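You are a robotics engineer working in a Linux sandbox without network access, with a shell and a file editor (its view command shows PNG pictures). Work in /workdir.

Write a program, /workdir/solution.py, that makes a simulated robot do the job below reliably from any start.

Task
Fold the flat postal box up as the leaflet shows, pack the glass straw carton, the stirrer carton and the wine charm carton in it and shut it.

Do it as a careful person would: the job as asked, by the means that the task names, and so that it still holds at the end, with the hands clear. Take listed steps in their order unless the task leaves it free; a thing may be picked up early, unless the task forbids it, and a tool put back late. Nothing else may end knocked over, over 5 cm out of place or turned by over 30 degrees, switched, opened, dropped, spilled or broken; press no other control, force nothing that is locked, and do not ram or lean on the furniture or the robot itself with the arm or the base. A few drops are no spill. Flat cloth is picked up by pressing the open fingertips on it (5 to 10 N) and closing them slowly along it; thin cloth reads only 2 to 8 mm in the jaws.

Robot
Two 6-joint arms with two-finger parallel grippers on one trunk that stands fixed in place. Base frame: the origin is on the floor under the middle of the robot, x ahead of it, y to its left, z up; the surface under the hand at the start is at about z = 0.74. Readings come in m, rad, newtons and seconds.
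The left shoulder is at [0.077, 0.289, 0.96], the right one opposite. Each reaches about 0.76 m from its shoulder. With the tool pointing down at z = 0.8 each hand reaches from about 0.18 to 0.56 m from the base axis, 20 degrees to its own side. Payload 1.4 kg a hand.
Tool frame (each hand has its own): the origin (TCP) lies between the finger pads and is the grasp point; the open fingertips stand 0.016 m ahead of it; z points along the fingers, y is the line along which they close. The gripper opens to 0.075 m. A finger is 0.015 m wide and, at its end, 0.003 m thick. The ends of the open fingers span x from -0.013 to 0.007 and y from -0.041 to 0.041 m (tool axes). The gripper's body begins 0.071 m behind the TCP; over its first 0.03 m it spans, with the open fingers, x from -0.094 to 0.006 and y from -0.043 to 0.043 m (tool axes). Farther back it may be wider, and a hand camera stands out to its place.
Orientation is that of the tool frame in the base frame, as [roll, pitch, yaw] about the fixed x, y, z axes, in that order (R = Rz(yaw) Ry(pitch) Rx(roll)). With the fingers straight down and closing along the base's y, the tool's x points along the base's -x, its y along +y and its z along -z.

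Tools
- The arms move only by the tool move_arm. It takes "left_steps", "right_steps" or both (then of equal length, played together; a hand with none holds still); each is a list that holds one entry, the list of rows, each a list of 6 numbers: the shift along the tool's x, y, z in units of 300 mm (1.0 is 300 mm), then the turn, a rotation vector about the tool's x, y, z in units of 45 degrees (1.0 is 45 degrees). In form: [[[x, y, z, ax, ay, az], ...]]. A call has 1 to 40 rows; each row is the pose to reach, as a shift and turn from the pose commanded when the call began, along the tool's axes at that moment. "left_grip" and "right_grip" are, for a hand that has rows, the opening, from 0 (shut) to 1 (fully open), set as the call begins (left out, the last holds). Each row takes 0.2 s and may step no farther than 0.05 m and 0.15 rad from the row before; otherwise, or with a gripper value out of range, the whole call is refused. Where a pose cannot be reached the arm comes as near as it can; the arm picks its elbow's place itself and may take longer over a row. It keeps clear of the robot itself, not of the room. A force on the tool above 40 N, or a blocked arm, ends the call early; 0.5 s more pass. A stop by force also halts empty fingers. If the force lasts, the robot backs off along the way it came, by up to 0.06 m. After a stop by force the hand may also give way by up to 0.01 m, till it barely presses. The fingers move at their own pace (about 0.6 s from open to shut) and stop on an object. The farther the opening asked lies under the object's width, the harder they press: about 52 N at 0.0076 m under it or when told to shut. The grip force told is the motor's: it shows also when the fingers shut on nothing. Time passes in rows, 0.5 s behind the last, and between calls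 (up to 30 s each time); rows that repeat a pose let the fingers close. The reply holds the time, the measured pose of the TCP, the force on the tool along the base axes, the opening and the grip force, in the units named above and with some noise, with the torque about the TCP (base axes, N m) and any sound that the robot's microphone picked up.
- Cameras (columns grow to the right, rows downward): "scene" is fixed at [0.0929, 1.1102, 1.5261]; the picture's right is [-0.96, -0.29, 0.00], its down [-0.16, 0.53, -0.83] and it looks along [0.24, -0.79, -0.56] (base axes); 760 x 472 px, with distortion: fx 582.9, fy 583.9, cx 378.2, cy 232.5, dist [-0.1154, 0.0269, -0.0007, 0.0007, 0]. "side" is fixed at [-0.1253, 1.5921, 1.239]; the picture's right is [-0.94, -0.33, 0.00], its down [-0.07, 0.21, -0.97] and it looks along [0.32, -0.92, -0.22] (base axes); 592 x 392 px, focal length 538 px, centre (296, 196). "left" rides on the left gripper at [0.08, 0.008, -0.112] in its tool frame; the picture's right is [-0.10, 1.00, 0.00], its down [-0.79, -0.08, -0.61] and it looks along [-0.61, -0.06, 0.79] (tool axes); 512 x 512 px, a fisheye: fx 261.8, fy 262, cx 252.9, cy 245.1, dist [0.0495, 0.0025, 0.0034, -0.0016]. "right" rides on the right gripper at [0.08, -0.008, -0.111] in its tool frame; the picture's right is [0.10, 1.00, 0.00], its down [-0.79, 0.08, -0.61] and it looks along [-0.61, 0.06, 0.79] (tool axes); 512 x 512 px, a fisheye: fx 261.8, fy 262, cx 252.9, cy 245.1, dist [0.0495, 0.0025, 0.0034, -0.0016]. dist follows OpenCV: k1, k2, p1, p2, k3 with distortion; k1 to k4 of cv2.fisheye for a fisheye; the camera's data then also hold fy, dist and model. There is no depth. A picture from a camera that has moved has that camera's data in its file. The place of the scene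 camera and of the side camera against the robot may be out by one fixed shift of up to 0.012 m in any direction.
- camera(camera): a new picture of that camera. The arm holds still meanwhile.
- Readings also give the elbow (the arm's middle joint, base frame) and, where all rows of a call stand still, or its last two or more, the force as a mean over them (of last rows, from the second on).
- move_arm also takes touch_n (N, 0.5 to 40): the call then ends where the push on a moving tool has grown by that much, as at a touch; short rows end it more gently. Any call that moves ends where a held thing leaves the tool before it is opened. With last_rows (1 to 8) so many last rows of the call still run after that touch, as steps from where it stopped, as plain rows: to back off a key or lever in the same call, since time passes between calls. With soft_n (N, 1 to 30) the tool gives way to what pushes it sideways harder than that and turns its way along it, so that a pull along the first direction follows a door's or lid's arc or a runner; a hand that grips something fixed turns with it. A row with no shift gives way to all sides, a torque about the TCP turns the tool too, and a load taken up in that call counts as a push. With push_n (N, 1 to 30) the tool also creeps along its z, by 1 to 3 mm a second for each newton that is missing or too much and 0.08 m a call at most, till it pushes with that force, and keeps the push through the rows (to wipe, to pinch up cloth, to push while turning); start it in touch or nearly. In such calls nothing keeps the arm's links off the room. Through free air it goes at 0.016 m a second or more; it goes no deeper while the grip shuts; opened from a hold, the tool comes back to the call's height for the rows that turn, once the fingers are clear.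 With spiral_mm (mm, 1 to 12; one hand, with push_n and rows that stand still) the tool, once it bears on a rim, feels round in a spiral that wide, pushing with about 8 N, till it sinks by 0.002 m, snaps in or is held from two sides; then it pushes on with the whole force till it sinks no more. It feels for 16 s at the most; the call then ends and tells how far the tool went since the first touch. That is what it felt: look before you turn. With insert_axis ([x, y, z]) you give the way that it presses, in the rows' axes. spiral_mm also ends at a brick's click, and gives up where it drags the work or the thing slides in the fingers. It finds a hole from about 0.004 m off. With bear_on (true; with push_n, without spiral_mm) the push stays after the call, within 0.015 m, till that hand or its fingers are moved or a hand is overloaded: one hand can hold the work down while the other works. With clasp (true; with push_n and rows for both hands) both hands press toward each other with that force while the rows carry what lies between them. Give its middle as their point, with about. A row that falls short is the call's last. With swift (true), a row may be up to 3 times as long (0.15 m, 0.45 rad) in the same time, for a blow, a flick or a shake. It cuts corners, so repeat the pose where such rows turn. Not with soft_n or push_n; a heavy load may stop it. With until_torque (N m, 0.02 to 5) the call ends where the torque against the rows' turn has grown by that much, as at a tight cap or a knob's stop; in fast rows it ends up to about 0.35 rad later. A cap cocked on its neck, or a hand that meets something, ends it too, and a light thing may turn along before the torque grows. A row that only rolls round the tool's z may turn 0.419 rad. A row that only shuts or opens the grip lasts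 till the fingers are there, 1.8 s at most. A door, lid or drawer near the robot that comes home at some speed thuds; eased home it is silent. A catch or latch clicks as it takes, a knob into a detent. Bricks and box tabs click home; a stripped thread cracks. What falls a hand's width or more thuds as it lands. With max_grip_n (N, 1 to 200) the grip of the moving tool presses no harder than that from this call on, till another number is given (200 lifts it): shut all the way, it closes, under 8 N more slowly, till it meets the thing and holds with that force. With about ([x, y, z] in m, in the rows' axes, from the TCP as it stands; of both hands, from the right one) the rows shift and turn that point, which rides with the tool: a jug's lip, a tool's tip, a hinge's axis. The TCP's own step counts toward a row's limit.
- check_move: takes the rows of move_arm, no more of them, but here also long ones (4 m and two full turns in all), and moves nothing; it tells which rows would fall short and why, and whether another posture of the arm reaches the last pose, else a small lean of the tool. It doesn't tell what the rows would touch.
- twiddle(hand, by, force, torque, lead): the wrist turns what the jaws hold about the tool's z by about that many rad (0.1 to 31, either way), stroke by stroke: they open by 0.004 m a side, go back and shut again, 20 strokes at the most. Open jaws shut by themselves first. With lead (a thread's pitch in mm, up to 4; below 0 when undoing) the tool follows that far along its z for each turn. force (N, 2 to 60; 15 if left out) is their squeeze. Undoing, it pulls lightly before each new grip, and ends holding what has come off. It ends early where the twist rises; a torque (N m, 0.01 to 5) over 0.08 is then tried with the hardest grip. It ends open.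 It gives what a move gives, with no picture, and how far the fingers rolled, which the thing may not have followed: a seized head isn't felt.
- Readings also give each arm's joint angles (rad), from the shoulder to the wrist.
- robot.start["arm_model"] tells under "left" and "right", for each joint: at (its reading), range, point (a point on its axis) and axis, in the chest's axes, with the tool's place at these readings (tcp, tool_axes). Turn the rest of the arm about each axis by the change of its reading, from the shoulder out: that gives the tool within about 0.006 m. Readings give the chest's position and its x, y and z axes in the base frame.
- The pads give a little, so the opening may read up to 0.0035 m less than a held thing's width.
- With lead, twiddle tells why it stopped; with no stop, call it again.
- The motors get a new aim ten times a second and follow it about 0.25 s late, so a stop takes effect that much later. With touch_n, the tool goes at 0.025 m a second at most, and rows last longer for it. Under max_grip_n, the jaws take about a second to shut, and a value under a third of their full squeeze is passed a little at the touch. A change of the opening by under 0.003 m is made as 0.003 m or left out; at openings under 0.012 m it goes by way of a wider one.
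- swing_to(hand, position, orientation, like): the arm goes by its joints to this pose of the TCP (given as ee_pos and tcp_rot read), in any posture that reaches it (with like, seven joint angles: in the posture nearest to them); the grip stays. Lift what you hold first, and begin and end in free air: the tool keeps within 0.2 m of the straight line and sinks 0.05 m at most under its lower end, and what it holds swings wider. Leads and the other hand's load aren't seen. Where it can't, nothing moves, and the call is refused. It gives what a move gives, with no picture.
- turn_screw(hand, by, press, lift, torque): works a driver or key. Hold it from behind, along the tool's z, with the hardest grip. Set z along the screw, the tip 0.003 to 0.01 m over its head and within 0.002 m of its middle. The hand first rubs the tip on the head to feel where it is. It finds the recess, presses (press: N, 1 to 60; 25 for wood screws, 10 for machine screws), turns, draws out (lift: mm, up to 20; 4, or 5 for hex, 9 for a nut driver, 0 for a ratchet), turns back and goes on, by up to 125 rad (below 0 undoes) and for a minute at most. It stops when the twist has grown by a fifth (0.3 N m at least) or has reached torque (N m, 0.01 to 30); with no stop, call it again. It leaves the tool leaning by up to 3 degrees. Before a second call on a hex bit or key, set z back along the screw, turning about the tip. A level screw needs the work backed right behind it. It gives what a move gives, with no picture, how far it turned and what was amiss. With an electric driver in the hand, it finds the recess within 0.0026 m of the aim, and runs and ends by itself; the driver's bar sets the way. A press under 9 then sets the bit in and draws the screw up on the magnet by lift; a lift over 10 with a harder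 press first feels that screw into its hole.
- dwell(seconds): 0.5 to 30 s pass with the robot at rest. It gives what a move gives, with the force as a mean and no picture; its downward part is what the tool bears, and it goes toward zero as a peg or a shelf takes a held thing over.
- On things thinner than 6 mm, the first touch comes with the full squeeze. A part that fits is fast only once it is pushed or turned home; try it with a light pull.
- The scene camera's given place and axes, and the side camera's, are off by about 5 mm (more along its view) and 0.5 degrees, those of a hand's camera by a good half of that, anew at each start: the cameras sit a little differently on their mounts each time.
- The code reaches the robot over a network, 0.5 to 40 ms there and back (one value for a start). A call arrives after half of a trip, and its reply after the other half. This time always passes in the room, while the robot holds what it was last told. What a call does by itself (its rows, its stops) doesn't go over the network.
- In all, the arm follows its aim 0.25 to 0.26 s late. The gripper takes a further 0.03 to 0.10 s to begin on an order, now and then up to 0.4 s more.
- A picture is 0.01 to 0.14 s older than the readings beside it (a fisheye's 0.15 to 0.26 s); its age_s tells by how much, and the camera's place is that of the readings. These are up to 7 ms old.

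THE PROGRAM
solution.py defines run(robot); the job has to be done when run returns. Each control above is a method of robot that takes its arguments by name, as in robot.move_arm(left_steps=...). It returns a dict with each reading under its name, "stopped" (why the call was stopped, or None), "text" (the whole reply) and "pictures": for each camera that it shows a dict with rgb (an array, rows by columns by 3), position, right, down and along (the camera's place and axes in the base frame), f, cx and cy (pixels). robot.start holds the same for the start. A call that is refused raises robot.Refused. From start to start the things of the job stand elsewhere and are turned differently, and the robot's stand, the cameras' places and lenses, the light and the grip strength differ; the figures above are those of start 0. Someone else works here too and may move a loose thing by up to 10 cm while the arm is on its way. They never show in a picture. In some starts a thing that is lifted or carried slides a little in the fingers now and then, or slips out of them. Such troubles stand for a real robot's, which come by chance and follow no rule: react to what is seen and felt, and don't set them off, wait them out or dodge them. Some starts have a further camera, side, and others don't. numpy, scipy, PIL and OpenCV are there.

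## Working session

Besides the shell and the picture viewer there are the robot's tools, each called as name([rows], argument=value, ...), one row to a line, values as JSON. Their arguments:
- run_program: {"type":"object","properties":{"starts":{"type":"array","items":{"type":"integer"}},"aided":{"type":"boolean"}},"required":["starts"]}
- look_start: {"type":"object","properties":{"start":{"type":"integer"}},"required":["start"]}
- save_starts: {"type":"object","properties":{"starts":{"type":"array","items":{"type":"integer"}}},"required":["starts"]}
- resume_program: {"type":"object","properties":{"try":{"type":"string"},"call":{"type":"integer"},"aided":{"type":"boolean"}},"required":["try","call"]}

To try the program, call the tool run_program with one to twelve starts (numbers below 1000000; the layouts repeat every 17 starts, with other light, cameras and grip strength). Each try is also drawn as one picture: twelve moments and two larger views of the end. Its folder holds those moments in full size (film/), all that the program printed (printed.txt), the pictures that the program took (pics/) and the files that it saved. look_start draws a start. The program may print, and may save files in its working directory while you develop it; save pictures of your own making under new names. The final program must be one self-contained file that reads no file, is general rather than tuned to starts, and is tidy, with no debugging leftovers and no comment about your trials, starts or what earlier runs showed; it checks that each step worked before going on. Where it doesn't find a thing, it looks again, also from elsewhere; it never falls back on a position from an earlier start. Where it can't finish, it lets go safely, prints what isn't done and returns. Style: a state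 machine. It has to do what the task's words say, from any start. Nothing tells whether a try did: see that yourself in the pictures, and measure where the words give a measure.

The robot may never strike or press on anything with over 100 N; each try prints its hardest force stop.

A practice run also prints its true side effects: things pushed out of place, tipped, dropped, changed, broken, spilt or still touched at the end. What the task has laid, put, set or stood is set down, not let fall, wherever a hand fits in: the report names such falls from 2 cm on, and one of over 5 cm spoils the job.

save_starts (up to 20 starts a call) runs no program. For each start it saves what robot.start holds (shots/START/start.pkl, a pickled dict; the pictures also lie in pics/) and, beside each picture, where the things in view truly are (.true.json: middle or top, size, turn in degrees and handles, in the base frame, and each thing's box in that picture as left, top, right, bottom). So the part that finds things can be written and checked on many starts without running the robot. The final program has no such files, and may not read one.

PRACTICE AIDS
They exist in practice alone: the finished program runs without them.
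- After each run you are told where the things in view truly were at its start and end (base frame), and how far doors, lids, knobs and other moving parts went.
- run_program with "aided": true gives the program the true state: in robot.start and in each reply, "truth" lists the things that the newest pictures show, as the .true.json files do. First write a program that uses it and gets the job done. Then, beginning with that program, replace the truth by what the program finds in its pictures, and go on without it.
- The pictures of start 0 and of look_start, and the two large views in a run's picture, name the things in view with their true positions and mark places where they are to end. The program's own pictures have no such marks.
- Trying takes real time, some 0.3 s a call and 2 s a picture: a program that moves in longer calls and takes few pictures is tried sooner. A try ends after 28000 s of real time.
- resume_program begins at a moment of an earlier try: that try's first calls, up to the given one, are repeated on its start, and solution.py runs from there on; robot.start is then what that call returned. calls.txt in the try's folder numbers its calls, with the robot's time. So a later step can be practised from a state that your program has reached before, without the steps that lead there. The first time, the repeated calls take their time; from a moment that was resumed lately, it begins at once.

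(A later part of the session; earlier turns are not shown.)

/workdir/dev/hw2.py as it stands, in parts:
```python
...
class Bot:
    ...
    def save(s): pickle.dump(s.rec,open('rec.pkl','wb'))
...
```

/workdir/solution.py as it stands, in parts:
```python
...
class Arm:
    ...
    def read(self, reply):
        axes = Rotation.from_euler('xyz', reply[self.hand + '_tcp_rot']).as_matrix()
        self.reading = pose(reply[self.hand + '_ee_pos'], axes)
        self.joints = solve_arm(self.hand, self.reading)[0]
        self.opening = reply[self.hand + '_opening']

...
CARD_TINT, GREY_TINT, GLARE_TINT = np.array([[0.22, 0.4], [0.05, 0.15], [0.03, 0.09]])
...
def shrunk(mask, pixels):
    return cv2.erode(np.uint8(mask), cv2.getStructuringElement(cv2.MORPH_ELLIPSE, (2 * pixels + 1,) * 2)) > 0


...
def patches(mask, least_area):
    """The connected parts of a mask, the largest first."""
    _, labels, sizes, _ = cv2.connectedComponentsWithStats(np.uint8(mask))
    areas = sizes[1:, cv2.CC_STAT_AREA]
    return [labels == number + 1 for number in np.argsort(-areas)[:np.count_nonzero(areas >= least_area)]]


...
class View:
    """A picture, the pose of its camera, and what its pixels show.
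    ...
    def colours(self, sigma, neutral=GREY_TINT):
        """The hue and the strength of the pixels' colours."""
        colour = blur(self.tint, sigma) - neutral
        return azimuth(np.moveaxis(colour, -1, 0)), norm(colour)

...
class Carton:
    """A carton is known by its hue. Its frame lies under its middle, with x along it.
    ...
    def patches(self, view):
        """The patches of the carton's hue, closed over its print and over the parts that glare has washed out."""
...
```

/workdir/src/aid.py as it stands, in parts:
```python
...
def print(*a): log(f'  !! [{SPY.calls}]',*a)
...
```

```bash
cd /workdir/src; cat g_steps.py
```

```text
# ======================================================================== the steps

# With the box at these places (x, y, heading), both arms reach its sides, its body, or its lid while that lies flat.
SIDES_HOME, BODY_HOME, LID_HOME = np.array([[0.41, 0.15, 30], [0.41, 0.17, 82], [0.52, 0.135, 160]])
RIM = 0.056
PAST_EARS = -0.008 * X      # cartons go down ahead of their slots, clear of the back ears


def _finger_skin():
    """Points on the shut fingers, from their tip."""
    points = []
    for z in np.r_[np.linspace(0.0145, -0.005, 20), np.linspace(-0.007, -0.055, 21)]:
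        thickness = np.interp(-z, [-0.015, 0, 0.02, 0.04, 0.057], [0.003, 0.0048, 0.01, 0.017, 0.024])
        points += product((0.0065, np.interp(-z, [-0.015, 0.04], [-0.005, -0.05])), (thickness, -thickness), [z])
    return np.array(points) - TIP


FINGER_SKIN = _finger_skin()

# The middle of the free edge by which a panel is folded, its width, and how far aside a hand may take it.
FreeEdge = namedtuple('FreeEdge', 'spot width aside')
FREE_EDGES = {'side_l': FreeEdge((0, 0.1548), 0.0533, 0.05), 'side_r': FreeEdge((0, -0.1548), 0.0533, 0.05),
              'wing_l': FreeEdge((0.218, 0.142), 0.045, 0.018), 'wing_r': FreeEdge((0.218, -0.142), 0.045, 0.018)}


def home_for(name):
    return SIDES_HOME if name in SIDES else LID_HOME


def rest_after(fold):
    """The angle to which card springs back from a fold that was held for some seconds."""
    return 0.64 * max(fold - 11, 0)


def edge_height(name, angles):
    return apply(panel_pose(name, angles), [*FREE_EDGES[name].spot, 0])[2]


def lean(toward, tilt, roll):
    """Fingers down, then pointing by `tilt` toward an azimuth; `roll` turns the jaws."""
    return about(UP, toward) @ about(Y, -tilt) @ about(UP, roll) @ DOWN


def slope(tilt, side, roll):
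    """Fingers down, then pointing by `side` to the left and by `tilt` toward the lid."""
    return about(Y, -tilt) @ about(X, side) @ about(UP, roll) @ DOWN


def lowest_corner(axes):
    """The x of the fingertip's corner that meets a level face first."""
    return 0.001 if abs(axes[2, 0]) < 0.05 else -0.005 if axes[2, 0] > 0 else 0.007


def lying(angles):
    return [name for name, matrix in zip(PANELS, panel_poses(angles)) if matrix[2, 2] > 0.99]


def upright_stops(way, opening, height, angles):
    yield Stop('hover', way.shifted(UP * height), opening, angles)
    yield Stop('near', way.shifted(UP * height / 2), opening, angles)
    yield Stop('work', way, opening, angles)


# ---- a hand that holds the box down

def hold_stops(way, opening, later, angles):
    yield Stop('above', way.shifted(UP * 0.06), opening, angles)
    yield Stop('hold', way, opening, angles)
    yield Stop('alone', way.shifted(), opening, {**angles, **later})


def floor_holds(spots, force, later, angles):
    """Options to press the shut fingers on flat card, at spots that are given with their merit."""
    leans = [(0, 0, roll) for roll in range(0, 360, 60)] + list(product(range(0, 360, 45), (18, 35), range(0, 360, 90)))
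    touch = lying(angles)
    return [Option(merit - tilt / 200, touch,
                   partial(hold_stops, Way([*spot, 0.001], lean(toward, tilt, roll), -UP * force), 0, later))
            for spot, merit in spots for toward, tilt, roll in leans]


def rim_holds(force, later, places=(-0.06, 0, 0.06), azimuths=(-90, -45, 0, 45, 90), tilts=(20, 35, 48)):
    """Options to press the shut fingers on the top of the front wall."""
    return [Option(-tilt / 200 - abs(y) * 3, FRONT_WALL + EARS[:2],
                   partial(hold_stops, Way([-0.0732, y, RIM], lean(toward, tilt, roll), -UP * force), 0, later))
            for y, toward, tilt, roll in product(places, azimuths, tilts, range(0, 360, 45))]


# ---- raising a flat panel by its edge, between the open jaws of one hand

class JawLift(namedtuple('JawLift', 'name along flip side')):
    """One fingertip presses the blank inside of the crease; the other one grips the panel's edge and rises."""

    def way(self, inside, roll, opening, press=0, lift=0, pull=0):
        crease, outward, _, axis = hinge(self.name, {})
        crease = crease + axis * (([*FREE_EDGES[self.name].spot, 0] - crease) @ axis + self.along)
        across = outward * np.cos(np.radians(roll)) + UP * np.sin(np.radians(roll))
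        up = cross(axis, across)
        fingers = about(across, self.side) @ -up
        axes = frame(fingers, cross(across * self.flip, fingers))
        at = np.array([lowest_corner(axes), -self.flip * opening / 2, TIP[2]])
        force = up * lift - UP * press - outward * pull
        return Way(crease - outward * inside + UP * CARD / 2, axes, force, at, cross(across * opening, up * lift))

    def rows(self, inside, rest):
        """The panel's angle, the hand's roll, the opening and the outer finger's lift, as the hand rolls."""
        width, first = FREE_EDGES[self.name].width, np.radians(-2.4)
        height = width * np.sin(np.radians(rest) - first) - inside * np.sin(first)
        for roll in first + np.radians([0, 2, 4.5, 7, 10, 13.5, 17, 21]):
            slant = np.arcsin(min((height + inside * np.sin(roll)) / width, 0.94))
            angle = np.degrees(roll + slant)
            opening = width * np.cos(slant) + inside * np.cos(roll) + CARD / 2 * np.sin(slant)
            lift = 0.19 / width * min((angle - rest) / 13, 1) * np.cos(slant)
            yield angle, np.degrees(roll), opening, lift * (1 if rest < 2 else np.interp(slant, [0.1, 0.5], [0.7, 0]))

    def inside(self, opening, rest):
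        return opening - FREE_EDGES[self.name].width * np.cos(np.radians(rest))

    def stops(self, angles):
        inside = self.inside(0.069, angles[self.name])
        yield Stop('hover', self.way(inside, -2.4, WIDE).shifted(UP * 0.06), WIDE, angles)
        yield Stop('work', self.way(inside, -2.4, WIDE, 24), WIDE, angles)
        yield Stop('work', self.way(inside, 20, 0.06, 24), 0.06, {**angles, self.name: 50})


def edge_lifting(name, angles):
    touch, aside = with_children(name) + lying(angles), FREE_EDGES[name].aside * 0.6
    lifts = [JawLift(name, *rest) for rest in product((0, -aside, aside), (1, -1), (0, -12, 12, -25, 25))]
    options = [Option(-abs(lift.side) / 100 - abs(lift.along) * 6, touch, lift.stops, lift) for lift in lifts]
    return Step(Choices(options, angles, least_share=0.9), home=home_for(name))


# ---- pushing a panel round with the shut fingers

def against(name, angles, spot, axes, force):
    """The shut fingers touch the outer face of a panel, with their tip behind that spot of the blank."""
    matrix, number, skin = panel_pose(name, angles), NUMBER[name], FINGER_SKIN @ axes.T
    local = skin @ matrix[:3, :3] + [*spot, 0]
    over = ((local >= PANEL_LOW[number]) & (local <= PANEL_HIGH[number]))[:, :2].all(1)
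    tip = apply(matrix, [*spot, -local[over, 2].max()])
    tip[2] = max(tip[2], -skin[:, 2].min())
    return Way(tip, axes, matrix[:3, 2] * force)


def behind(name, angles, spot, axes, force, depth=0.014):
    """The shut fingers touch a rising panel from outside, with their tip `depth` below that spot of its edge."""
    _, outward, normal, _ = hinge(name, angles)
    away, skin = hinge(name, {}).outward, FINGER_SKIN @ axes.T
    if outward @ away < 0:
        return against(name, angles, spot - away[:2] * depth, axes, force)
    edge = apply(panel_pose(name, angles), [*spot, 0])
    height = max(edge[2] - depth, 0) - skin[:, 2].min()
    below = edge[2] - height - skin[:, 2]
    offsets = np.where(below >= 0, -below * (outward @ away) / max(outward[2], 0.05) - skin @ away, -1)
    contact = skin[offsets.argmax()]
    inward = 0 if name == 'lid' else np.interp(outward[2], [0.35, 0.8], [5, 0])
    return Way(edge + away * offsets.max() + UP * (height - edge[2]) + contact, axes,
               normal * force - outward * inward, TIP + contact @ axes)


def push_stops(name, spot, axes, stages, angles):
    """Get behind a panel's free edge and push it through the stages: (phase, angles, force)."""
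    rest, away = sum(angles[key] for key in stages[0][1]), hinge(name, {}).outward
    first = behind(name, angles, spot, axes, 0)
    under = (apply(panel_pose(name, angles), [*spot, 0]) - apply(first.tool, TIP)) @ away
    back = away * (under + 0.014) if rest < 90 else -hinge(name, angles).normal * 0.015
    yield Stop('hover', first.shifted(back + UP * 0.05), 0, angles)
    yield Stop('near', first.shifted(back), 0, angles)
    yield Stop('work', first.pushing(first.force * 0.8), 0, angles)
    for phase, stage, force in stages:
        more, state = sum(stage.values()) - rest, {**angles, **stage}
        if more > 5:
            yield Stop(phase, behind(name, state, spot, axes, force * min(more / 14, 1)), 0, state)


def pushing_leans(inward, gap):
    """Axes, with their merit, in which the fingertips get under an edge that stands `gap` above the table."""
    gap = np.clip(gap, 0.008, 0.016)
    for turn, tilt, roll in product((0, -30, 30, -60, 60), (8, 20, 32, 42), range(0, 360, 45)):
        axes = lean(azimuth(inward) + turn, tilt, roll)
        skin = FINGER_SKIN @ axes.T
        height, reach = skin[:, 2] - skin[:, 2].min(), skin @ inward
        bite = reach[height < gap - 0.005].max() - reach[(height > gap - 0.001) & (height < gap + 0.008)].max()
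        if bite > 0.0005:
            yield axes, min(bite, 0.004) * 100 - abs(turn) / 250 - 0.4


def sweeping(name, angles):
    """Fold a side or a wing far over, so that it springs back to a right angle."""
    edge, (_, outward, _, axis) = FREE_EDGES[name], hinge(name, {})
    rising = (20, 30, 42, 55, 68, 82, 96, 110, 124, 136)
    if name in SIDES:
        stages = [('work', {name: angle}, 3.8) for angle in rising] + [('bear', {name: 143}, 11), ('bear', {name: 149}, 20)]
        spots = [((x, outward[1] * y), 3 * y - 1.5 * abs(x)) for x in (-0.11, -0.05, 0, 0.05, 0.11) for y in (-0.04, -0.01, 0.02)]
    else:
        stages = [('work', {name: angle}, 4.5) for angle in rising + (148, 158, 166)]
        spots = [((0.218 + x, -outward[1] * y), -3 * y) for x in (-0.06, -0.03, 0, 0.03) for y in (0, 0.02, 0.045)]
    options = [Option(merit - 0.1 * abs(k), with_children(name) + ['lid'],
                      partial(push_stops, name, edge.spot + axis[:2] * edge.aside * k, axes, stages))
               for axes, merit in pushing_leans(-outward, edge_height(name, angles)) for k in (0, -1, 1)]
    holds = floor_holds(spots, 16, stages[-1][1], angles)
    return Step(Choices(options, angles), Choices(holds, angles), home_for(name))


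# ---- rolling the front wall over the ears

# The front wall's angle as it rises, and by how much its top and the inner wall give meanwhile.
FRONT_RISE = [(12, 4, 3), (22, 8, 7), (32, 10, 9), (44, 10, 9), (56, 9, 8), (68, 8, 7), (80, 8, 7), (90, 12, 10)]
# The inner fingertip's place from the front crease, the tool's tilt, the opening, the angles of the
# wall's top and of the inner wall, and the push of the outer finger on the front wall.
FRONT_ROLL = [(0.024, 0.091, 22, 0.066, 28, 12, 0), (0.036, 0.08, 22, 0.066, 47, 12, 0),
              (0.043, 0.068, 22, 0.066, 66, 12, 0), (0.046, 0.056, 22, 0.06, 80, 14, 0),
              (0.0455, 0.046, 17, 0.051, 86, 22, 3), (0.0435, 0.035, 11, 0.047, 88, 36, 7),
              (0.041, 0.023, 5, 0.043, 90, 46, 9), (0.0385, 0.012, 0, 0.04, 90, 52, 9)]


def roll_stops(y, side, roll, angles):
    def given(name, give):
        return max(angles[name] + give / 2, give)

    stages = [('work', {'front': front, 'top': given('top', top), 'inner': given('inner', inner)}, 3.2)
              for front, top, inner in FRONT_RISE]
    forward = Y * np.sign(slope(26, side, roll)[0, 1])
    for phase, way, _, state in push_stops('inner', np.array([-0.188, y]), slope(26, side, roll), stages, angles):
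        opening = np.interp(sum(state[name] for name in FRONT_WALL), [41, 83], [0, 0.066])
        yield Stop(phase, Way(way.point, way.axes, way.force, way.at + forward * opening / 2), opening, state)
    for x, z, tilt, opening, top, inner, push in FRONT_ROLL:
        if top + inner < min(angles['top'] + angles['inner'] + 10, 130):
            continue
        axes, state = slope(tilt, side, roll), {**angles, 'front': 90, 'top': top, 'inner': inner}
        force, torque = hinge('inner', state).normal * 6.5 + X * push, cross(-axes @ forward * opening, X * push)
        way = Way(PANELS['front'].crease + [x, y, z], axes, force, TIP + forward * opening / 2, torque)
        yield Stop('roll', way, opening, state)


def rolling(angles):
    """Push the front wall up with the shut fingers, then roll the inner wall over it between the opened jaws."""
    touch = FRONT_WALL + EARS[:2] + ('floor',)
    options = [Option(-abs(y) * 6 - abs(side) / 100, touch, partial(roll_stops, y, side, roll))
               for y, side, roll in product((0, -0.025, 0.025), (0, -15, 15, -30, 30), (90, -90))]
    spots = [((x, y), 0.1 - 3 * abs(y) - 3 * x) for x in (0.03, 0.055) for y in (-0.05, -0.025, 0, 0.025, 0.05)]
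    holds = floor_holds(spots, 15, {'front': 90, 'top': 45, 'inner': 45}, angles)
    return Step(Choices(options, angles), Choices(holds, angles), BODY_HOME)


def clamping(angles):
    """Come down astride the front wall once it is rolled."""
    options = [Option(-abs(y) * 6 - abs(side) / 100, FRONT_WALL + EARS[:2] + ('floor',),
                      partial(upright_stops, Way([-0.073, y, 0.008], slope(0, side, roll)), 0.036, 0.085))
               for y, side, roll in product((0, -0.025, 0.025), (0, -15, 15, -30, 30), (90, -90))]
    return Step(Choices(options, angles), home=BODY_HOME)


def seating(angles):
    """Press the top of the front wall, so that the inner wall's tabs go home in their slots."""
    presses = rim_holds(18, {}, (0, -0.03, 0.03), range(0, 360, 45), (4, 12, 22))
    return Step(Choices(presses, angles), home=BODY_HOME)


# ---- turning a panel that is held by its faces

def pinch(name, angles, spot, slant, flip):
    """The jaws hold a spot of a panel; the fingers point at its crease, turned by `slant` in its plane."""
    _, outward, normal, _ = hinge(name, angles)
    fingers = about(normal, slant) @ -outward
    point = apply(panel_pose(name, angles), [*spot, CARD / 2])
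    return Way(point, frame(fingers, cross(normal * flip, fingers)), at=NOTHING)


def pinch_stops(first, turning, last, opening, angles):
    """Take a panel at `first`, turn it through the pairs (way, angles) and let it go at the pair `last`."""
    yield Stop('hover', first.withdrawn(0.045), opening, angles)
    yield Stop('near', first, opening, angles)
    for way, state in turning:
        yield Stop('work', way, CARD, state)
    yield Stop('ease', last[0], 0.024, last[1])
    yield Stop('leave', last[0].withdrawn(0.042), 0.024, last[1])


def bend_stops(name, spot, slant, flip, lag, fold, rest, along, angles):
    """Bend a panel to the angle `fold` and let it go at `rest`; the jaws meet it turned ahead by `lag`."""
    def held(angle, force=NOTHING):
        state = {**angles, **along, name: angle}
        return pinch(name, state, spot, slant, flip).pushing(force), state

    start, opening = angles[name] + lag, 0.04 if name == 'flap' else 0.032
    first = Way(pinch(name, angles, spot, slant, flip).point, held(start)[0].axes, at=NOTHING)
    first = first.shifted(UP * max(0.002 - gripper_balls(first.tool, opening)[:, 2].min(), 0))
    turning = [held(angle, -UP * (0 if name == 'flap' else 2)) for angle in np.linspace(start, fold, 8)]
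    return pinch_stops(first, turning, held(rest), opening, angles)


def ear_grip(name, reach, height, slant, flip):
    """The spot, slant and flip for a pinch that takes an ear from above."""
    along, across = hinge(name, {}).outward[0], hinge(PANELS[name].parent, {}).outward[1]
    return (along * (0.0732 + reach), across * (0.1015 + height)), along * across * (90 + slant), flip


def ear_bending(name, angles):
    """Take an ear from above and turn it about its upright crease, in two goes where the wrist cannot turn so far."""
    side, options = PANELS[name].parent, []
    folds = (161, 115) if angles[name] < 40 else (161,)
    for reach, slant, flip, lag, fold in product((0.044, 0.05), (0, -15, 15, -28, 28, -40, 40), (1, -1), (0, 18), folds):
        grip = ear_grip(name, reach, 0.0475, slant, flip)
        fingers = apply(pinch(name, {side: 90, name: fold}, *grip).tool, FINGER_SKIN + TIP)
        if np.abs(fingers[fingers[:, 2] < RIM, 1]).max() < 0.0965:
            options.append(Option((fold - 161) / 80 - abs(slant) / 100 - (reach - 0.044) * 10 - lag / 100, (name, side),
                                  partial(bend_stops, name, *grip, lag, fold, rest_after(fold), {side: 90.5})))
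    spots = [((x, y), -abs(x) - abs(y)) for x in (-0.165, -0.105, -0.05, 0, 0.05, 0.105, 0.17) for y in (-0.065, 0, 0.065)
             if ('inner' if x < -0.08 else 'lid' if x > 0.08 else 'floor') in lying(angles)]
    holds = floor_holds(spots, 12, {name: 130}, angles)
    return Step(Choices(options, angles), Choices(holds, angles), BODY_HOME)


def tip_stops(ear, grip, tilt, angles):
    def held(floor, front, force):
        state = {**angles, 'floor': floor, 'front': front}
        return pinch(ear, state, *grip).pushing(-UP * force), state

    turning = [held(angle, max(angle, angles['front']), min(angle / 4, 4)) for angle in np.linspace(0, tilt, 6)]
    return pinch_stops(turning[0][0], turning, held(0, rest_after(tilt), 0), 0.032, angles)


def front_tipping(angles):
    """Take the box by a front ear and tip it forward, so that the table bends the front wall up."""
    options = [Option((tilt - 38) / 20 - abs(slant) / 100, (ear, PANELS[ear].parent),
                      partial(tip_stops, ear, ear_grip(ear, 0.036, 0.041, slant, flip), tilt))
               for ear, slant, flip, tilt in product(EARS[:2], (0, -15, 15, -28, 28), (1, -1), (38, 32))]
    return Step(Choices(options, angles), home=BODY_HOME)


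def flap_bending(angles):
    options = [Option(-abs(slant) / 200 - lag / 60 - abs(y) * 2, ['flap'],
                      partial(bend_stops, 'flap', (0.305, y), slant, flip, lag, 137, rest_after(137), {}))
               for y, slant, flip, lag in product((0, -0.045, 0.045), (0, -20, 20, -40, 40), (1, -1), (0, 15, 30))]
    return Step(Choices(options, angles), Choices(rim_holds(10, {}), angles), BODY_HOME)


def raise_stops(wing, flip, first_slant, last_slant, top, angles):
    across = hinge(wing, {}).outward[1]

    def held(back, lid, slant, push):
        state = {**angles, 'back': back, 'lid': lid}
        _, outward, normal, _ = hinge('back', state)
        way = pinch(wing, state, (0.196, across * 0.128), across * slant, flip)
        return way if push is None else way.pushing(normal * push + outward * 1.5), state

    turning = [held(angles['back'] + (top - angles['back']) * share, max(angles['lid'] * (1 - share), min(50 * share, 7)),
                    first_slant + (last_slant - first_slant) * share, min(20 * share, 3)) for share in np.linspace(0, 1, 8)]
    last = held(top * 0.62, angles['lid'] * 0.62, (first_slant + last_slant) / 2, None)
    return pinch_stops(turning[0][0].shifted(), turning, last, 0.03, angles)


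def back_raising(angles):
    """Take the lid loosely by a wing and stand the back wall up. This also straightens a lid that has been shut."""
    flat, later = angles['lid'] < 20, {'back': 86, 'lid': 7}
    slants = product((0, -25), (-10, -25, -40, -55)) if flat else product((-40, -55, -70), (-40, -55, -70))
    options = [Option((top - 86) / 30 - abs(first - last) / 100, WINGS, partial(raise_stops, wing, flip, first, last, top))
               for wing, flip, top, (first, last) in product(WINGS, (1, -1), (86, 76), slants)]
    spots = [((x, y), -3 * abs(y)) for x in (-0.03, 0) for y in (-0.05, 0, 0.05)]
    holds = floor_holds(spots, 12, later, angles) if flat else rim_holds(12, later)
    return Step(Choices(options, angles), Choices(holds, angles), BODY_HOME)


# ---- sliding the box, packing it and shutting it

def handle_grips(names, angles):
    """The choices for taking the box by one of these sides; one that is still low is bent up in the jaws."""
    options = []
    for name, k, slant, flip, lag in product(names, (0, -1, 1), (0, -22, 22, -40, 40), (1, -1), (0, 15, 25, 35, 45)):
        edge, (_, outward, _, axis), fold = FREE_EDGES[name], hinge(name, {}), angles[name] + lag
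        spot = edge.spot + (axis * edge.aside * 0.7 * k - outward * (0.017 if angles[name] > 45 else 0.009))[:2]
        if lag == 0 or fold < 70:
            stops = partial(bend_stops, name, spot, slant, flip, lag, fold, max(rest_after(fold), angles[name]), {})
            options.append(Option(-abs(slant) / 100 - lag / 60 - abs(k) / 8, [name, 'floor'], stops, name))
    return Choices(options, angles)


def carton_grips(carton):
    """Ways to hold a carton across its width, in its own frame, each with its merit."""
    leans = list(product((0, -12, 12, -24, 24, -34, 34), [0])) + list(product((0, -20, 20, -34, 34), (-11, 11)))
    for x, (tilt, side), roll in product(carton.size[0] * np.array([0, -0.2, 0.2]), leans, (0, 180)):
        axes = slope(tilt, side, roll)
        way = Way([x, 0, 0.003 + abs(side) / 2000], axes, at=np.array([lowest_corner(axes), 0, TIP[2]]))
        yield way, -abs(tilt) / 100 - abs(x) * 15 - abs(side) / 9


def picking(carton, scene):
    """The choices for taking a carton where it lies, with the jaws as wide as its neighbours allow."""
    options, others = [], scene.others(carton)
    for way, merit in carton_grips(carton):
        for opening in np.minimum(carton.size[1] + np.array([0.024, 0.014, 0.007]), WIDE):
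            balls = gripper_balls(way.within(carton.pose).tool, opening)
            if all((other.gaps(balls) - GRIPPER[:, 3]).min() > 0.003 for other in others):
                stops = partial(upright_stops, way.within(inverse(scene.box) @ carton.pose), opening, 0.08)
                options.append(Option(merit + 20 * (opening - carton.size[1]), (THINGS, 'floor'), stops, (way, opening)))
                break
    return Choices(options, scene.angles) if options else None


def lowering_stops(way, aside, opening, angles):
    """Come down beside a way, and go over to it just above the ground."""
    yield Stop('hover', way.shifted(aside + UP * 0.08), opening, angles)
    for height in (0.065, 0.04, 0.012):
        yield Stop('near', way.shifted(aside + UP * height), opening, angles)
    for height in (0.012, 0.008, 0.004, 0):
        yield Stop('work', way.shifted(UP * height), opening, angles)


def placing(hand, carton, grips, height, angles):
    berths, opening = [pose([*carton.slot, height], about(UP, turn)) for turn in (0, 180)], carton.size[1] + 0.004
    options = [Option(merit, ['floor'], partial(lowering_stops, grip[0].within(berth), PAST_EARS, opening), grip)
               for (grip, merit), berth in product(grips, berths)]
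    return Step(Choices(options, angles), home=BODY_HOME, hands=[hand])


SHUTTING = ([('work', {'back': back, 'lid': lid}, 2)
             for back, lid in ((44, 5), (55, 7), (66, 9), (78, 11), (87, 15), (88, 26), (88, 36), (88, 44))]
            + [('tuck', {'back': 88, 'lid': 50 + 6 * k}, 2 + 0.8 * k) for k in range(6)]
            + [('alone', {'back': 89, 'lid': 85}, 6), ('alone', {'back': 90, 'lid': 89}, 6)])


def shutting(angles):
    """One hand pushes the lid over; the fingers of the other stand on the front wall and lead the flap in."""
    options = [Option(merit - abs(y) * 2, ('lid', 'flap'), partial(push_stops, 'lid', np.array([0.262, y]), axes, SHUTTING))
               for axes, merit in pushing_leans(-X, 0.016) for y in (0, -0.03, 0.03)]
    guides = []
    for y, side, roll in product((0, -0.03, 0.03), (0, -15, 15), (90, 270)):
        axes = slope(21, side, roll)
        way = Way([-0.0738, y, 0.0555], axes, -UP * 14, np.array([lowest_corner(axes), -np.sign(axes[0, 1]) * 0.0055, TIP[2]]))
        guides.append(Option(-abs(side) / 100 - abs(y) * 2, FRONT_WALL + EARS[:2] + ('lid', 'flap'),
                             partial(hold_stops, way, 0.005, {'back': 88, 'lid': 65, 'flap': 105})))
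    return Step(Choices(options, angles), Choices(guides, angles), BODY_HOME, in_line=12)
```

```bash
cd /workdir/runs/116_start202; grep -n camera calls.txt | awk -F'[: ]+' '{print}' | sed -n '130,192p' | cut -c1-100; ls pics | grep png | tail -62 | tr '\n' ' '
```

```text
918:918 1617.9 s camera
934:934 1645.2 s camera
937:937 1649.2 s camera
941:941 1659.7 s camera
946:946 1670.3 s camera
971:971 1701.4 s camera
974:974 1705.3 s camera
979:979 1719.2 s camera
989:989 1738.5 s camera
993:993 1749.0 s camera
998:998 1759.0 s camera
1016:1016 1779.5 s camera
1019:1019 1784.4 s camera
1023:1023 1789.9 s camera
1028:1028 1800.5 s camera
1050:1050 1832.2 s camera
1053:1053 1836.2 s camera
1058:1058 1848.5 s camera
1063:1063 1858.5 s camera
1074:1074 1887.6 s camera
1077:1077 1892.2 s camera
1081:1081 1901.2 s camera
1088:1088 1913.6 s camera
1090:1090 1914.8 s camera
1096:1096 1920.4 s camera
1107:1107 1930.8 s camera
1111:1111 1937.5 s camera
1114:1114 1941.8 s camera
1118:1118 1947.4 s camera
1119:1119 1947.5 s camera
1120:1120 1947.5 s camera
1123:1123 1951.4 s camera
1128:1128 1960.4 s camera
1131:1131 1964.7 s camera
1135:1135 1970.3 s camera
1136:1136 1970.4 s camera
1137:1137 1970.4 s camera
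1140:1140 1974.2 s camera
1145:1145 1983.3 s camera
1148:1148 1987.6 s camera
1152:1152 1993.2 s camera
1153:1153 1993.2 s camera
1154:1154 1993.3 s camera
1157:1157 1997.1 s camera
1162:1162 2006.1 s camera
1169:1169 2017.8 s camera
1171:1171 2019.0 s camera
1176:1176 2023.7 s camera
1187:1187 2034.4 s camera
1191:1191 2040.2 s camera
1198:1198 2051.5 s camera
1200:1200 2052.7 s camera
1205:1205 2057.2 s camera
1215:1215 2067.4 s camera
1221:1221 2076.5 s camera
1226:1226 2085.6 s camera
1256:1256 2126.7 s camera
1259:1259 2129.7 s camera
1262:1262 2133.0 s camera
533_left.png 538_right.png 549_right.png 552_right.png 557_left.png 562_right.png 573_right.png 576_left.png 582_right.png 587_left.png 599_left.png 603_left.png 608_left.png 617_left.png 620_left.png 624_right.png 629_left.png 642_left.png 645_left.png 649_right.png 660_right.png 663_left.png 668_left.png 673_right.png 731_right.png 734_left.png 740_left.png 746_left.png 749_left.png 753_left.png 762_left.png 765_left.png 781_left.png 784_right.png 788_left.png 804_left.png 808_right.png 812_left.png 829_left.png 832_left.png 835_left.png 849_left.png 852_left.png 855_left.png 870_left.png 873_left.png 877_left.png 882_right.png 906_left.png 909_left.png 913_left.png 930_left.png 933_left.png 936_left.png 950_left.png 953_left.png 956_left.png 973_left.png 976_left.png 979_left.png 995_left.png 998_left.png 
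```

```bash
cd /workdir/runs/116_start202/pics; ls | grep png | sort -n | tail -42 | tr '\n' ' '; python3 - <<'E'
from PIL import Image
import glob,re
fs=sorted(glob.glob('*.png'),key=lambda f:int(f.split('_')[0]))
fs=[f for f in fs if 1110<=int(f.split('_')[0])<=1172]
print(fs)
W=Image.new('RGB',(5*380,4*380))
for i,f in enumerate(fs[:20]):
    im=Image.open(f); im.thumbnail((380,380)); W.paste(im,((i%5)*380,(i//5)*380))
W.save('/workdir/m.png')
E
```

```text
1121_right.png 1126_left.png 1138_left.png 1141_left.png 1145_right.png 1152_right.png 1154_right.png 1160_right.png 1171_right.png 1175_right.png 1178_right.png 1182_scene.png 1183_left.png 1184_right.png 1187_left.png 1192_right.png 1195_right.png 1199_scene.png 1200_left.png 1201_right.png 1204_left.png 1209_right.png 1212_right.png 1216_scene.png 1217_left.png 1218_right.png 1221_left.png 1226_right.png 1233_right.png 1235_right.png 1240_right.png 1251_right.png 1255_right.png 1262_right.png 1264_right.png 1269_right.png 1279_right.png 1285_right.png 1290_left.png 1321_left.png 1324_left.png 1327_left.png ['1113_left.png', '1116_right.png', '1121_right.png', '1126_left.png', '1138_left.png', '1141_left.png', '1145_right.png', '1152_right.png', '1154_right.png', '1160_right.png', '1171_right.png']
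```

```bash
cd /workdir/runs/116_start202/pics; python3 - <<'E'
from PIL import Image
fs='1152_right 1175_right 1178_right 1192_right 1209_right 1226_right 1233_right 1235_right'.split()
W=Image.new('RGB',(4*480,2*480))
for i,f in enumerate(fs[:20]):
    im=Image.open(f+'.png'); im.thumbnail((480,480)); W.paste(im,((i%4)*480,(i//4)*480))
W.save('/workdir/m.png')
E
cat 1178_right.json; cat /workdir/src/d1_camera.py
```

```text
{"position": [0.3015, -0.0787, 0.9121], "right": [-0.9019, 0.4259, -0.0712], "down": [0.0488, 0.2642, 0.9633], "along": [0.4291, 0.8654, -0.259], "f": 261.8, "cx": 252.9, "cy": 245.1, "fy": 262.0, "dist": [0.0495, 0.0025, 0.0034, -0.0016], "model": "fisheye", "age_s": 0.2}

# ======================================================================== pictures

LENS = np.array([0.08, 0, -0.112])
CARD_TINT, GREY_TINT, GLARE_TINT = np.array([[0.22, 0.4], [0.05, 0.15], [0.03, 0.09]])
SCALES, FINENESS = (1, 2, 4), 8000


def sample(image, pixels):
    """The image's values at pixels (..., 2); 0 outside it."""
    flat = pixels.reshape(-1, 2).astype(np.float32)
    values = cv2.remap(image, np.resize(flat, (len(flat) // 500 + 1, 500, 2)), None, cv2.INTER_LINEAR)
    return values.reshape(-1, *image.shape[2:])[:len(flat)].reshape(pixels.shape[:-1] + image.shape[2:])


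def blur(image, sigma):
    return cv2.GaussianBlur(image.astype(np.float32), (0, 0), sigma)


def shrunk(mask, pixels):
    return cv2.erode(np.uint8(mask), cv2.getStructuringElement(cv2.MORPH_ELLIPSE, (2 * pixels + 1,) * 2)) > 0


def grown(mask, pixels):
    return ~shrunk(~mask, pixels)


def patches(mask, least_area):
    """The connected parts of a mask, the largest first."""
    _, labels, sizes, _ = cv2.connectedComponentsWithStats(np.uint8(mask))
    areas = sizes[1:, cv2.CC_STAT_AREA]
    return [labels == number + 1 for number in np.argsort(-areas)[:np.count_nonzero(areas >= least_area)]]


def joined(masks, like):
    return np.any([np.zeros_like(like), *masks], 0)


class View:
    """A picture, the pose of its camera, and what its pixels show.

    `shade` is the logarithm of brightness. `tint` holds the logarithms of red over green and of green over blue,
    freed of the camera's colour `cast`. Where that is not known yet, it is taken from the card and wood in view.
    """

    def __init__(self, name, picture, arms, cast=None):
        self.name, self.arm = name, copy(arms.get(name))
        self.given = pose(picture['position'], frame(np.array(picture['along']), np.array(picture['right'])))
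        self.pose = self.arm.camera_correction(self.arm.faults) @ self.given if self.arm else self.given
        self.focus = np.array([picture['f'], picture.get('fy', picture['f'])])
        self.centre = np.array([picture['cx'], picture['cy']])
        k = picture.get('dist', np.zeros(5))
        if picture.get('model') == 'fisheye':
            self.angles = np.linspace(0, 1.6, 200)
            self.radii = self.angles * np.polyval([*k[::-1], 1], self.angles ** 2)
        else:
            self.angles = np.linspace(0, 0.9, 200)
            self.radii = np.tan(self.angles) * np.polyval([k[4], k[1], k[0], 1], np.tan(self.angles) ** 2)
        rgb = picture['rgb'].astype(np.float32) + 4
        self.shade, self.tint = np.log(rgb.mean(2)), -np.diff(np.log(blur(rgb, 0.8)))
        self.open = ~self.covered(arms.values()) & grown(blur(rgb.max(2), 2) > 22, 1)
        self.cast = self.cast_on_table() if cast is None else cast
        self.tint -= np.float32(self.cast)

    def cast_on_table(self):
        spots = self.project(np.mgrid[0.25:0.6:30j, -0.05:0.45:30j, TABLE:TABLE:1j].reshape(3, -1).T)
        casts = sample(self.tint, spots)[self.shows(self.open, spots)] - CARD_TINT
        return np.median(casts, 0) if len(casts) else np.zeros(2)

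    def moved_to(self, camera_pose):
        """The same picture, as if it had been taken from there."""
        view = copy(self)
        view.pose, view.slopes = camera_pose, self.slopes
        return view

    @property
    def eye(self):
        return self.pose[:3, 3]

    def project(self, points):
        local = (points - self.eye) @ self.pose[:3, :3]
        aside = norm(local[..., :2]) + 1e-9
        radius = np.interp(np.arctan2(aside, local[..., 2]), self.angles, self.radii)
        return local[..., :2] * (radius / aside)[..., None] * self.focus + self.centre

    def rays(self, pixels):
        aside = (pixels - self.centre) / self.focus
        radius = norm(aside)[..., None] + 1e-9
        angle = np.interp(radius, self.radii, self.angles)
        return np.concatenate([aside / radius * np.sin(angle), np.cos(angle)], -1) @ self.pose[:3, :3].T

    def on_level(self, pixels, height):
        rays = self.rays(pixels)
        return self.eye + rays * (height - self.eye[2]) / np.minimum(rays[..., 2:], -0.01)

    @staticmethod
    def shows(mask, pixels):
        return sample(np.uint8(mask), pixels) > 0

    def covered(self, arms):
        """The pixels that the arms hide."""
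        height, width = self.shade.shape
        balls = np.vstack([arm.true_balls for arm in arms]) - self.eye
        radii = np.tile(RADII + np.interp(RADII, [0.002, 0.012, 0.019], [0, 0.006, 0]), len(arms))
        radii += 0.002 + 0.025 * norm(balls)
        far = norm(balls) > radii + 0.005
        rays = self.rays(np.stack(np.meshgrid(np.arange(1.5, width, 4), np.arange(1.5, height, 4)), -1))
        inside = (rays @ unit(balls[far]).T - np.sqrt(1 - (radii / norm(balls))[far] ** 2)).max(-1)
        return cv2.resize(inside, (width, height)) > 0

    @cached_property
    def brown(self):
        """The pixels that show card or wood."""
        red, yellow = np.moveaxis(blur(self.tint, 1), -1, 0)
        return self.open & (red + yellow > 0.33) & (red > 0.04) & (yellow > 0.15) & (yellow < red + 0.32)

    def colours(self, sigma, neutral=GREY_TINT):
        """The hue and the strength of the pixels' colours."""
        colour = blur(self.tint, sigma) - neutral
        return azimuth(np.moveaxis(colour, -1, 0)), norm(colour)

    @cached_property
    def table(self):
        """The pixels that surely show the table or card, and not the floor, which is yellower."""
        hue, _ = self.colours(3)
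        mask = shrunk(self.brown & (blur(self.tint.sum(2), 1.5) > 0.47) & (hue < 61), 1)
        pixels = np.stack(np.meshgrid(*map(np.arange, mask.shape[::-1])), -1)
        return joined(patches(mask, 4000), mask) & (self.rays(pixels)[..., 2] < -0.3)

    @cached_property
    def slopes(self):
        """Slopes of shade, redness and depth of colour; curvatures of shade at three scales; and where they hold."""
        valid = shrunk(grown(self.brown, 2), 3) & self.open
        planes = np.dstack([self.shade, self.tint[..., 0], self.tint.sum(2)])
        filled = blur(planes * valid[..., None], 4) / (blur(valid, 4)[..., None] + 1e-6)
        shade, red, depth = np.moveaxis(np.where(valid[..., None], planes, filled), -1, 0)

        def derivative(plane, sigma, dx, dy):
            return cv2.Sobel(blur(plane, sigma), -1, dx, dy, ksize=1 if dx * dy == 0 else 3) * (
                sigma ** (dx + dy) / (4 if dx * dy else 1 if dx + dy == 2 else 2))

        first = [derivative(plane, sigma, *order) for plane, sigma in ((shade, 1), (red, 1.8), (depth, 1.3))
                 for order in ((1, 0), (0, 1))]
        second = [derivative(shade, sigma, *order) for sigma in SCALES for order in ((2, 0), (1, 1), (0, 2))]
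        return cv2.merge([np.int16(np.rint(plane * FINENESS)) for plane in first + second + [shrunk(valid, 2)]])

    def slopes_at(self, pixels):
        return sample(self.slopes, pixels) / np.float32(FINENESS)

    @cached_property
    def cardness(self):
        """From -1 on wood to 1 on card, which is less red than the wood near it, or of a deeper colour in shade."""
        def local(plane, mask, sigma):
            return ndimage.uniform_filter(plane * mask, sigma) / (ndimage.uniform_filter(np.float32(mask), sigma) + 1e-4)

        brown = self.brown & (self.colours(3)[0] < 62)
        red, depth = local(self.tint[..., 0], brown, 7), local(self.tint.sum(2), brown, 5)
        paler = local(red - 0.3 * depth, brown & (depth < 0.8), 220) - (red - 0.3 * depth)
        values = np.clip(np.maximum(paler / 0.015, (depth - 0.8) / 0.1), -1, 1)
        return np.float32(np.where(brown, values, -0.5 * self.open))
```

View /workdir/m.png

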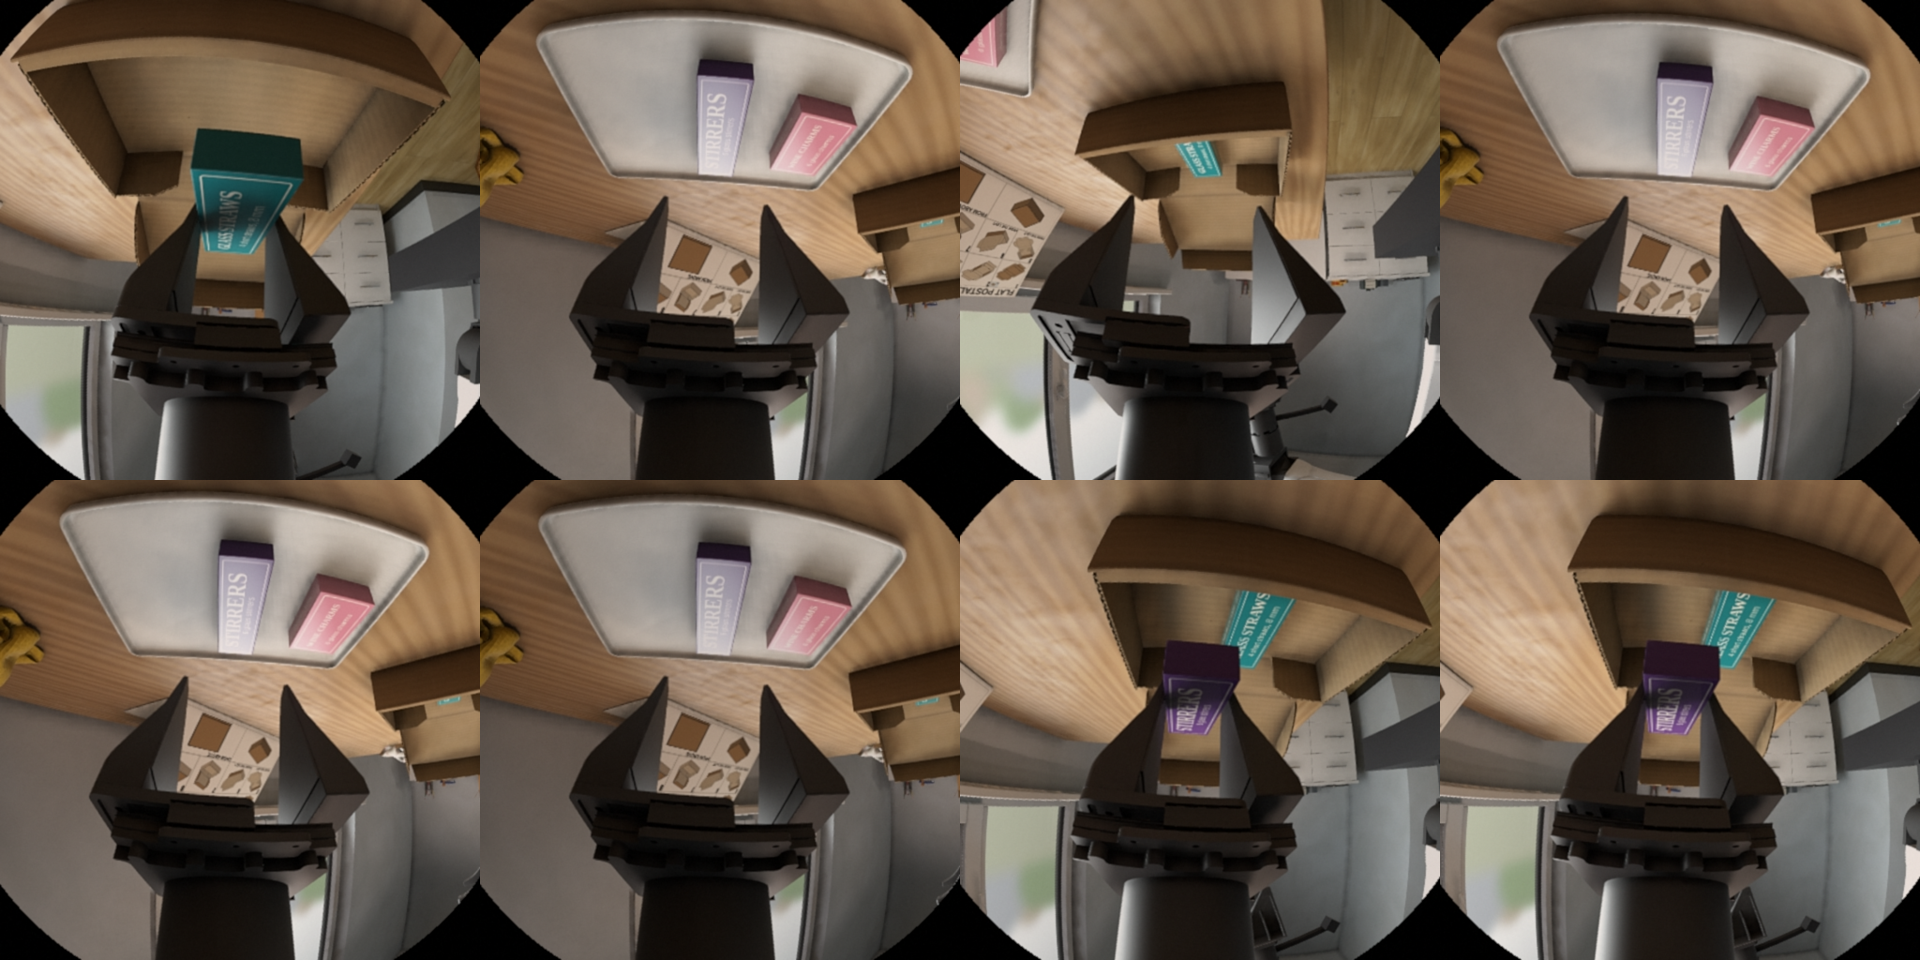

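```bash
cd /workdir/src; cat > v40.py <<'E'
import json,sys,numpy as np
from PIL import Image
exec(open('/workdir/solution.py').read())
View.covered=lambda self,arms: np.zeros(self.shade.shape,bool)
def load(f,cast=None):
    p=json.load(open(f+'.json')); p['rgb']=np.array(Image.open(f+'.png').convert('RGB')); return View('x',p,{},cast)
d='/workdir/runs/116_start202/pics/'
import glob
first=sorted(glob.glob(d+'*_right.png'),key=lambda f:int(f.split('/')[-1].split('_')[0]))[1][:-4]
cast=load(first).cast; print(first,cast)
v=load(d+'1175_right',cast)
c=Carton('stirrer carton', (0.115, 0.034, 0.018), (-110, -27), (0.007, -0.05))
hue,st=v.colours(0.7,GLARE_TINT)
for y in range(66,190,6): print(y,[(int(hue[y,x]),round(float(st[y,x]),2),round(float(v.shade[y,x]),1)) for x in (225,240,260,280,300)])
out=np.array(Image.open(d+'1175_right.png').convert('RGB'))
for p in c.patches(v): out[p&~shrunk(p,1)]=(0,255,0)
Image.fromarray(out[30:230,150:420]).resize((1080,800),Image.NEAREST).save('/workdir/m.png')
E
python3 v40.py
```

```text
/workdir/runs/116_start202/pics/010_right [-0.02095211 -0.11750686]
66 [(72, 0.06, 4.9), (-45, 0.52, 3.3), (-38, 0.4, 3.2), (15, 0.14, 4.0), (64, 0.08, 5.2)]
72 [(70, 0.06, 4.9), (-46, 0.55, 3.5), (-46, 0.53, 3.5), (-46, 0.51, 3.6), (67, 0.08, 5.2)]
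78 [(73, 0.05, 4.9), (-47, 0.52, 3.5), (-47, 0.55, 3.6), (-47, 0.55, 3.6), (66, 0.07, 5.1)]
84 [(74, 0.06, 4.9), (-45, 0.07, 5.1), (-49, 0.1, 5.0), (-47, 0.25, 4.7), (66, 0.07, 5.1)]
90 [(75, 0.06, 4.9), (-56, 0.07, 5.1), (-54, 0.08, 5.1), (-48, 0.1, 5.0), (66, 0.07, 5.1)]
96 [(75, 0.05, 4.9), (-55, 0.07, 5.1), (-56, 0.07, 5.1), (-55, 0.11, 5.0), (65, 0.07, 5.1)]
102 [(76, 0.05, 4.9), (-49, 0.05, 5.1), (0, 0.04, 5.3), (-53, 0.1, 5.1), (63, 0.07, 5.1)]
108 [(78, 0.05, 4.9), (-54, 0.05, 5.2), (-3, 0.03, 5.3), (-49, 0.08, 5.1), (64, 0.08, 5.1)]
114 [(78, 0.05, 4.9), (-53, 0.04, 5.2), (3, 0.03, 5.3), (-40, 0.07, 5.2), (66, 0.08, 5.1)]
120 [(76, 0.05, 4.9), (-41, 0.04, 5.2), (-29, 0.04, 5.3), (-36, 0.06, 5.3), (63, 0.08, 5.2)]
126 [(81, 0.05, 4.9), (-43, 0.03, 5.2), (-35, 0.03, 5.2), (-39, 0.07, 5.2), (64, 0.08, 5.2)]
132 [(77, 0.05, 4.9), (-15, 0.02, 5.2), (-31, 0.03, 5.2), (-38, 0.06, 5.1), (61, 0.08, 5.2)]
138 [(77, 0.05, 5.0), (-27, 0.02, 5.3), (-29, 0.03, 5.2), (-12, 0.05, 4.9), (60, 0.08, 5.2)]
144 [(77, 0.06, 5.0), (19, 0.03, 5.3), (-31, 0.03, 5.3), (40, 0.05, 5.1), (62, 0.08, 5.2)]
150 [(74, 0.05, 5.0), (4, 0.02, 5.3), (-17, 0.02, 5.3), (59, 0.06, 5.1), (61, 0.08, 5.2)]
156 [(71, 0.06, 5.0), (35, 0.03, 5.4), (0, 0.03, 5.3), (62, 0.07, 5.2), (61, 0.08, 5.2)]
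162 [(66, 0.07, 5.1), (44, 0.03, 5.4), (15, 0.03, 5.3), (64, 0.07, 5.2), (62, 0.08, 5.2)]
168 [(64, 0.08, 5.2), (45, 0.04, 5.4), (4, 0.02, 5.3), (62, 0.08, 5.2), (59, 0.08, 5.3)]
174 [(63, 0.08, 5.2), (45, 0.04, 5.4), (20, 0.03, 5.4), (61, 0.08, 5.3), (60, 0.09, 5.3)]
180 [(60, 0.1, 5.2), (45, 0.04, 5.4), (35, 0.03, 5.4), (59, 0.09, 5.3), (60, 0.09, 5.3)]
186 [(52, 0.19, 4.7), (51, 0.1, 5.0), (49, 0.07, 5.4), (59, 0.12, 5.2), (61, 0.11, 5.2)]
```

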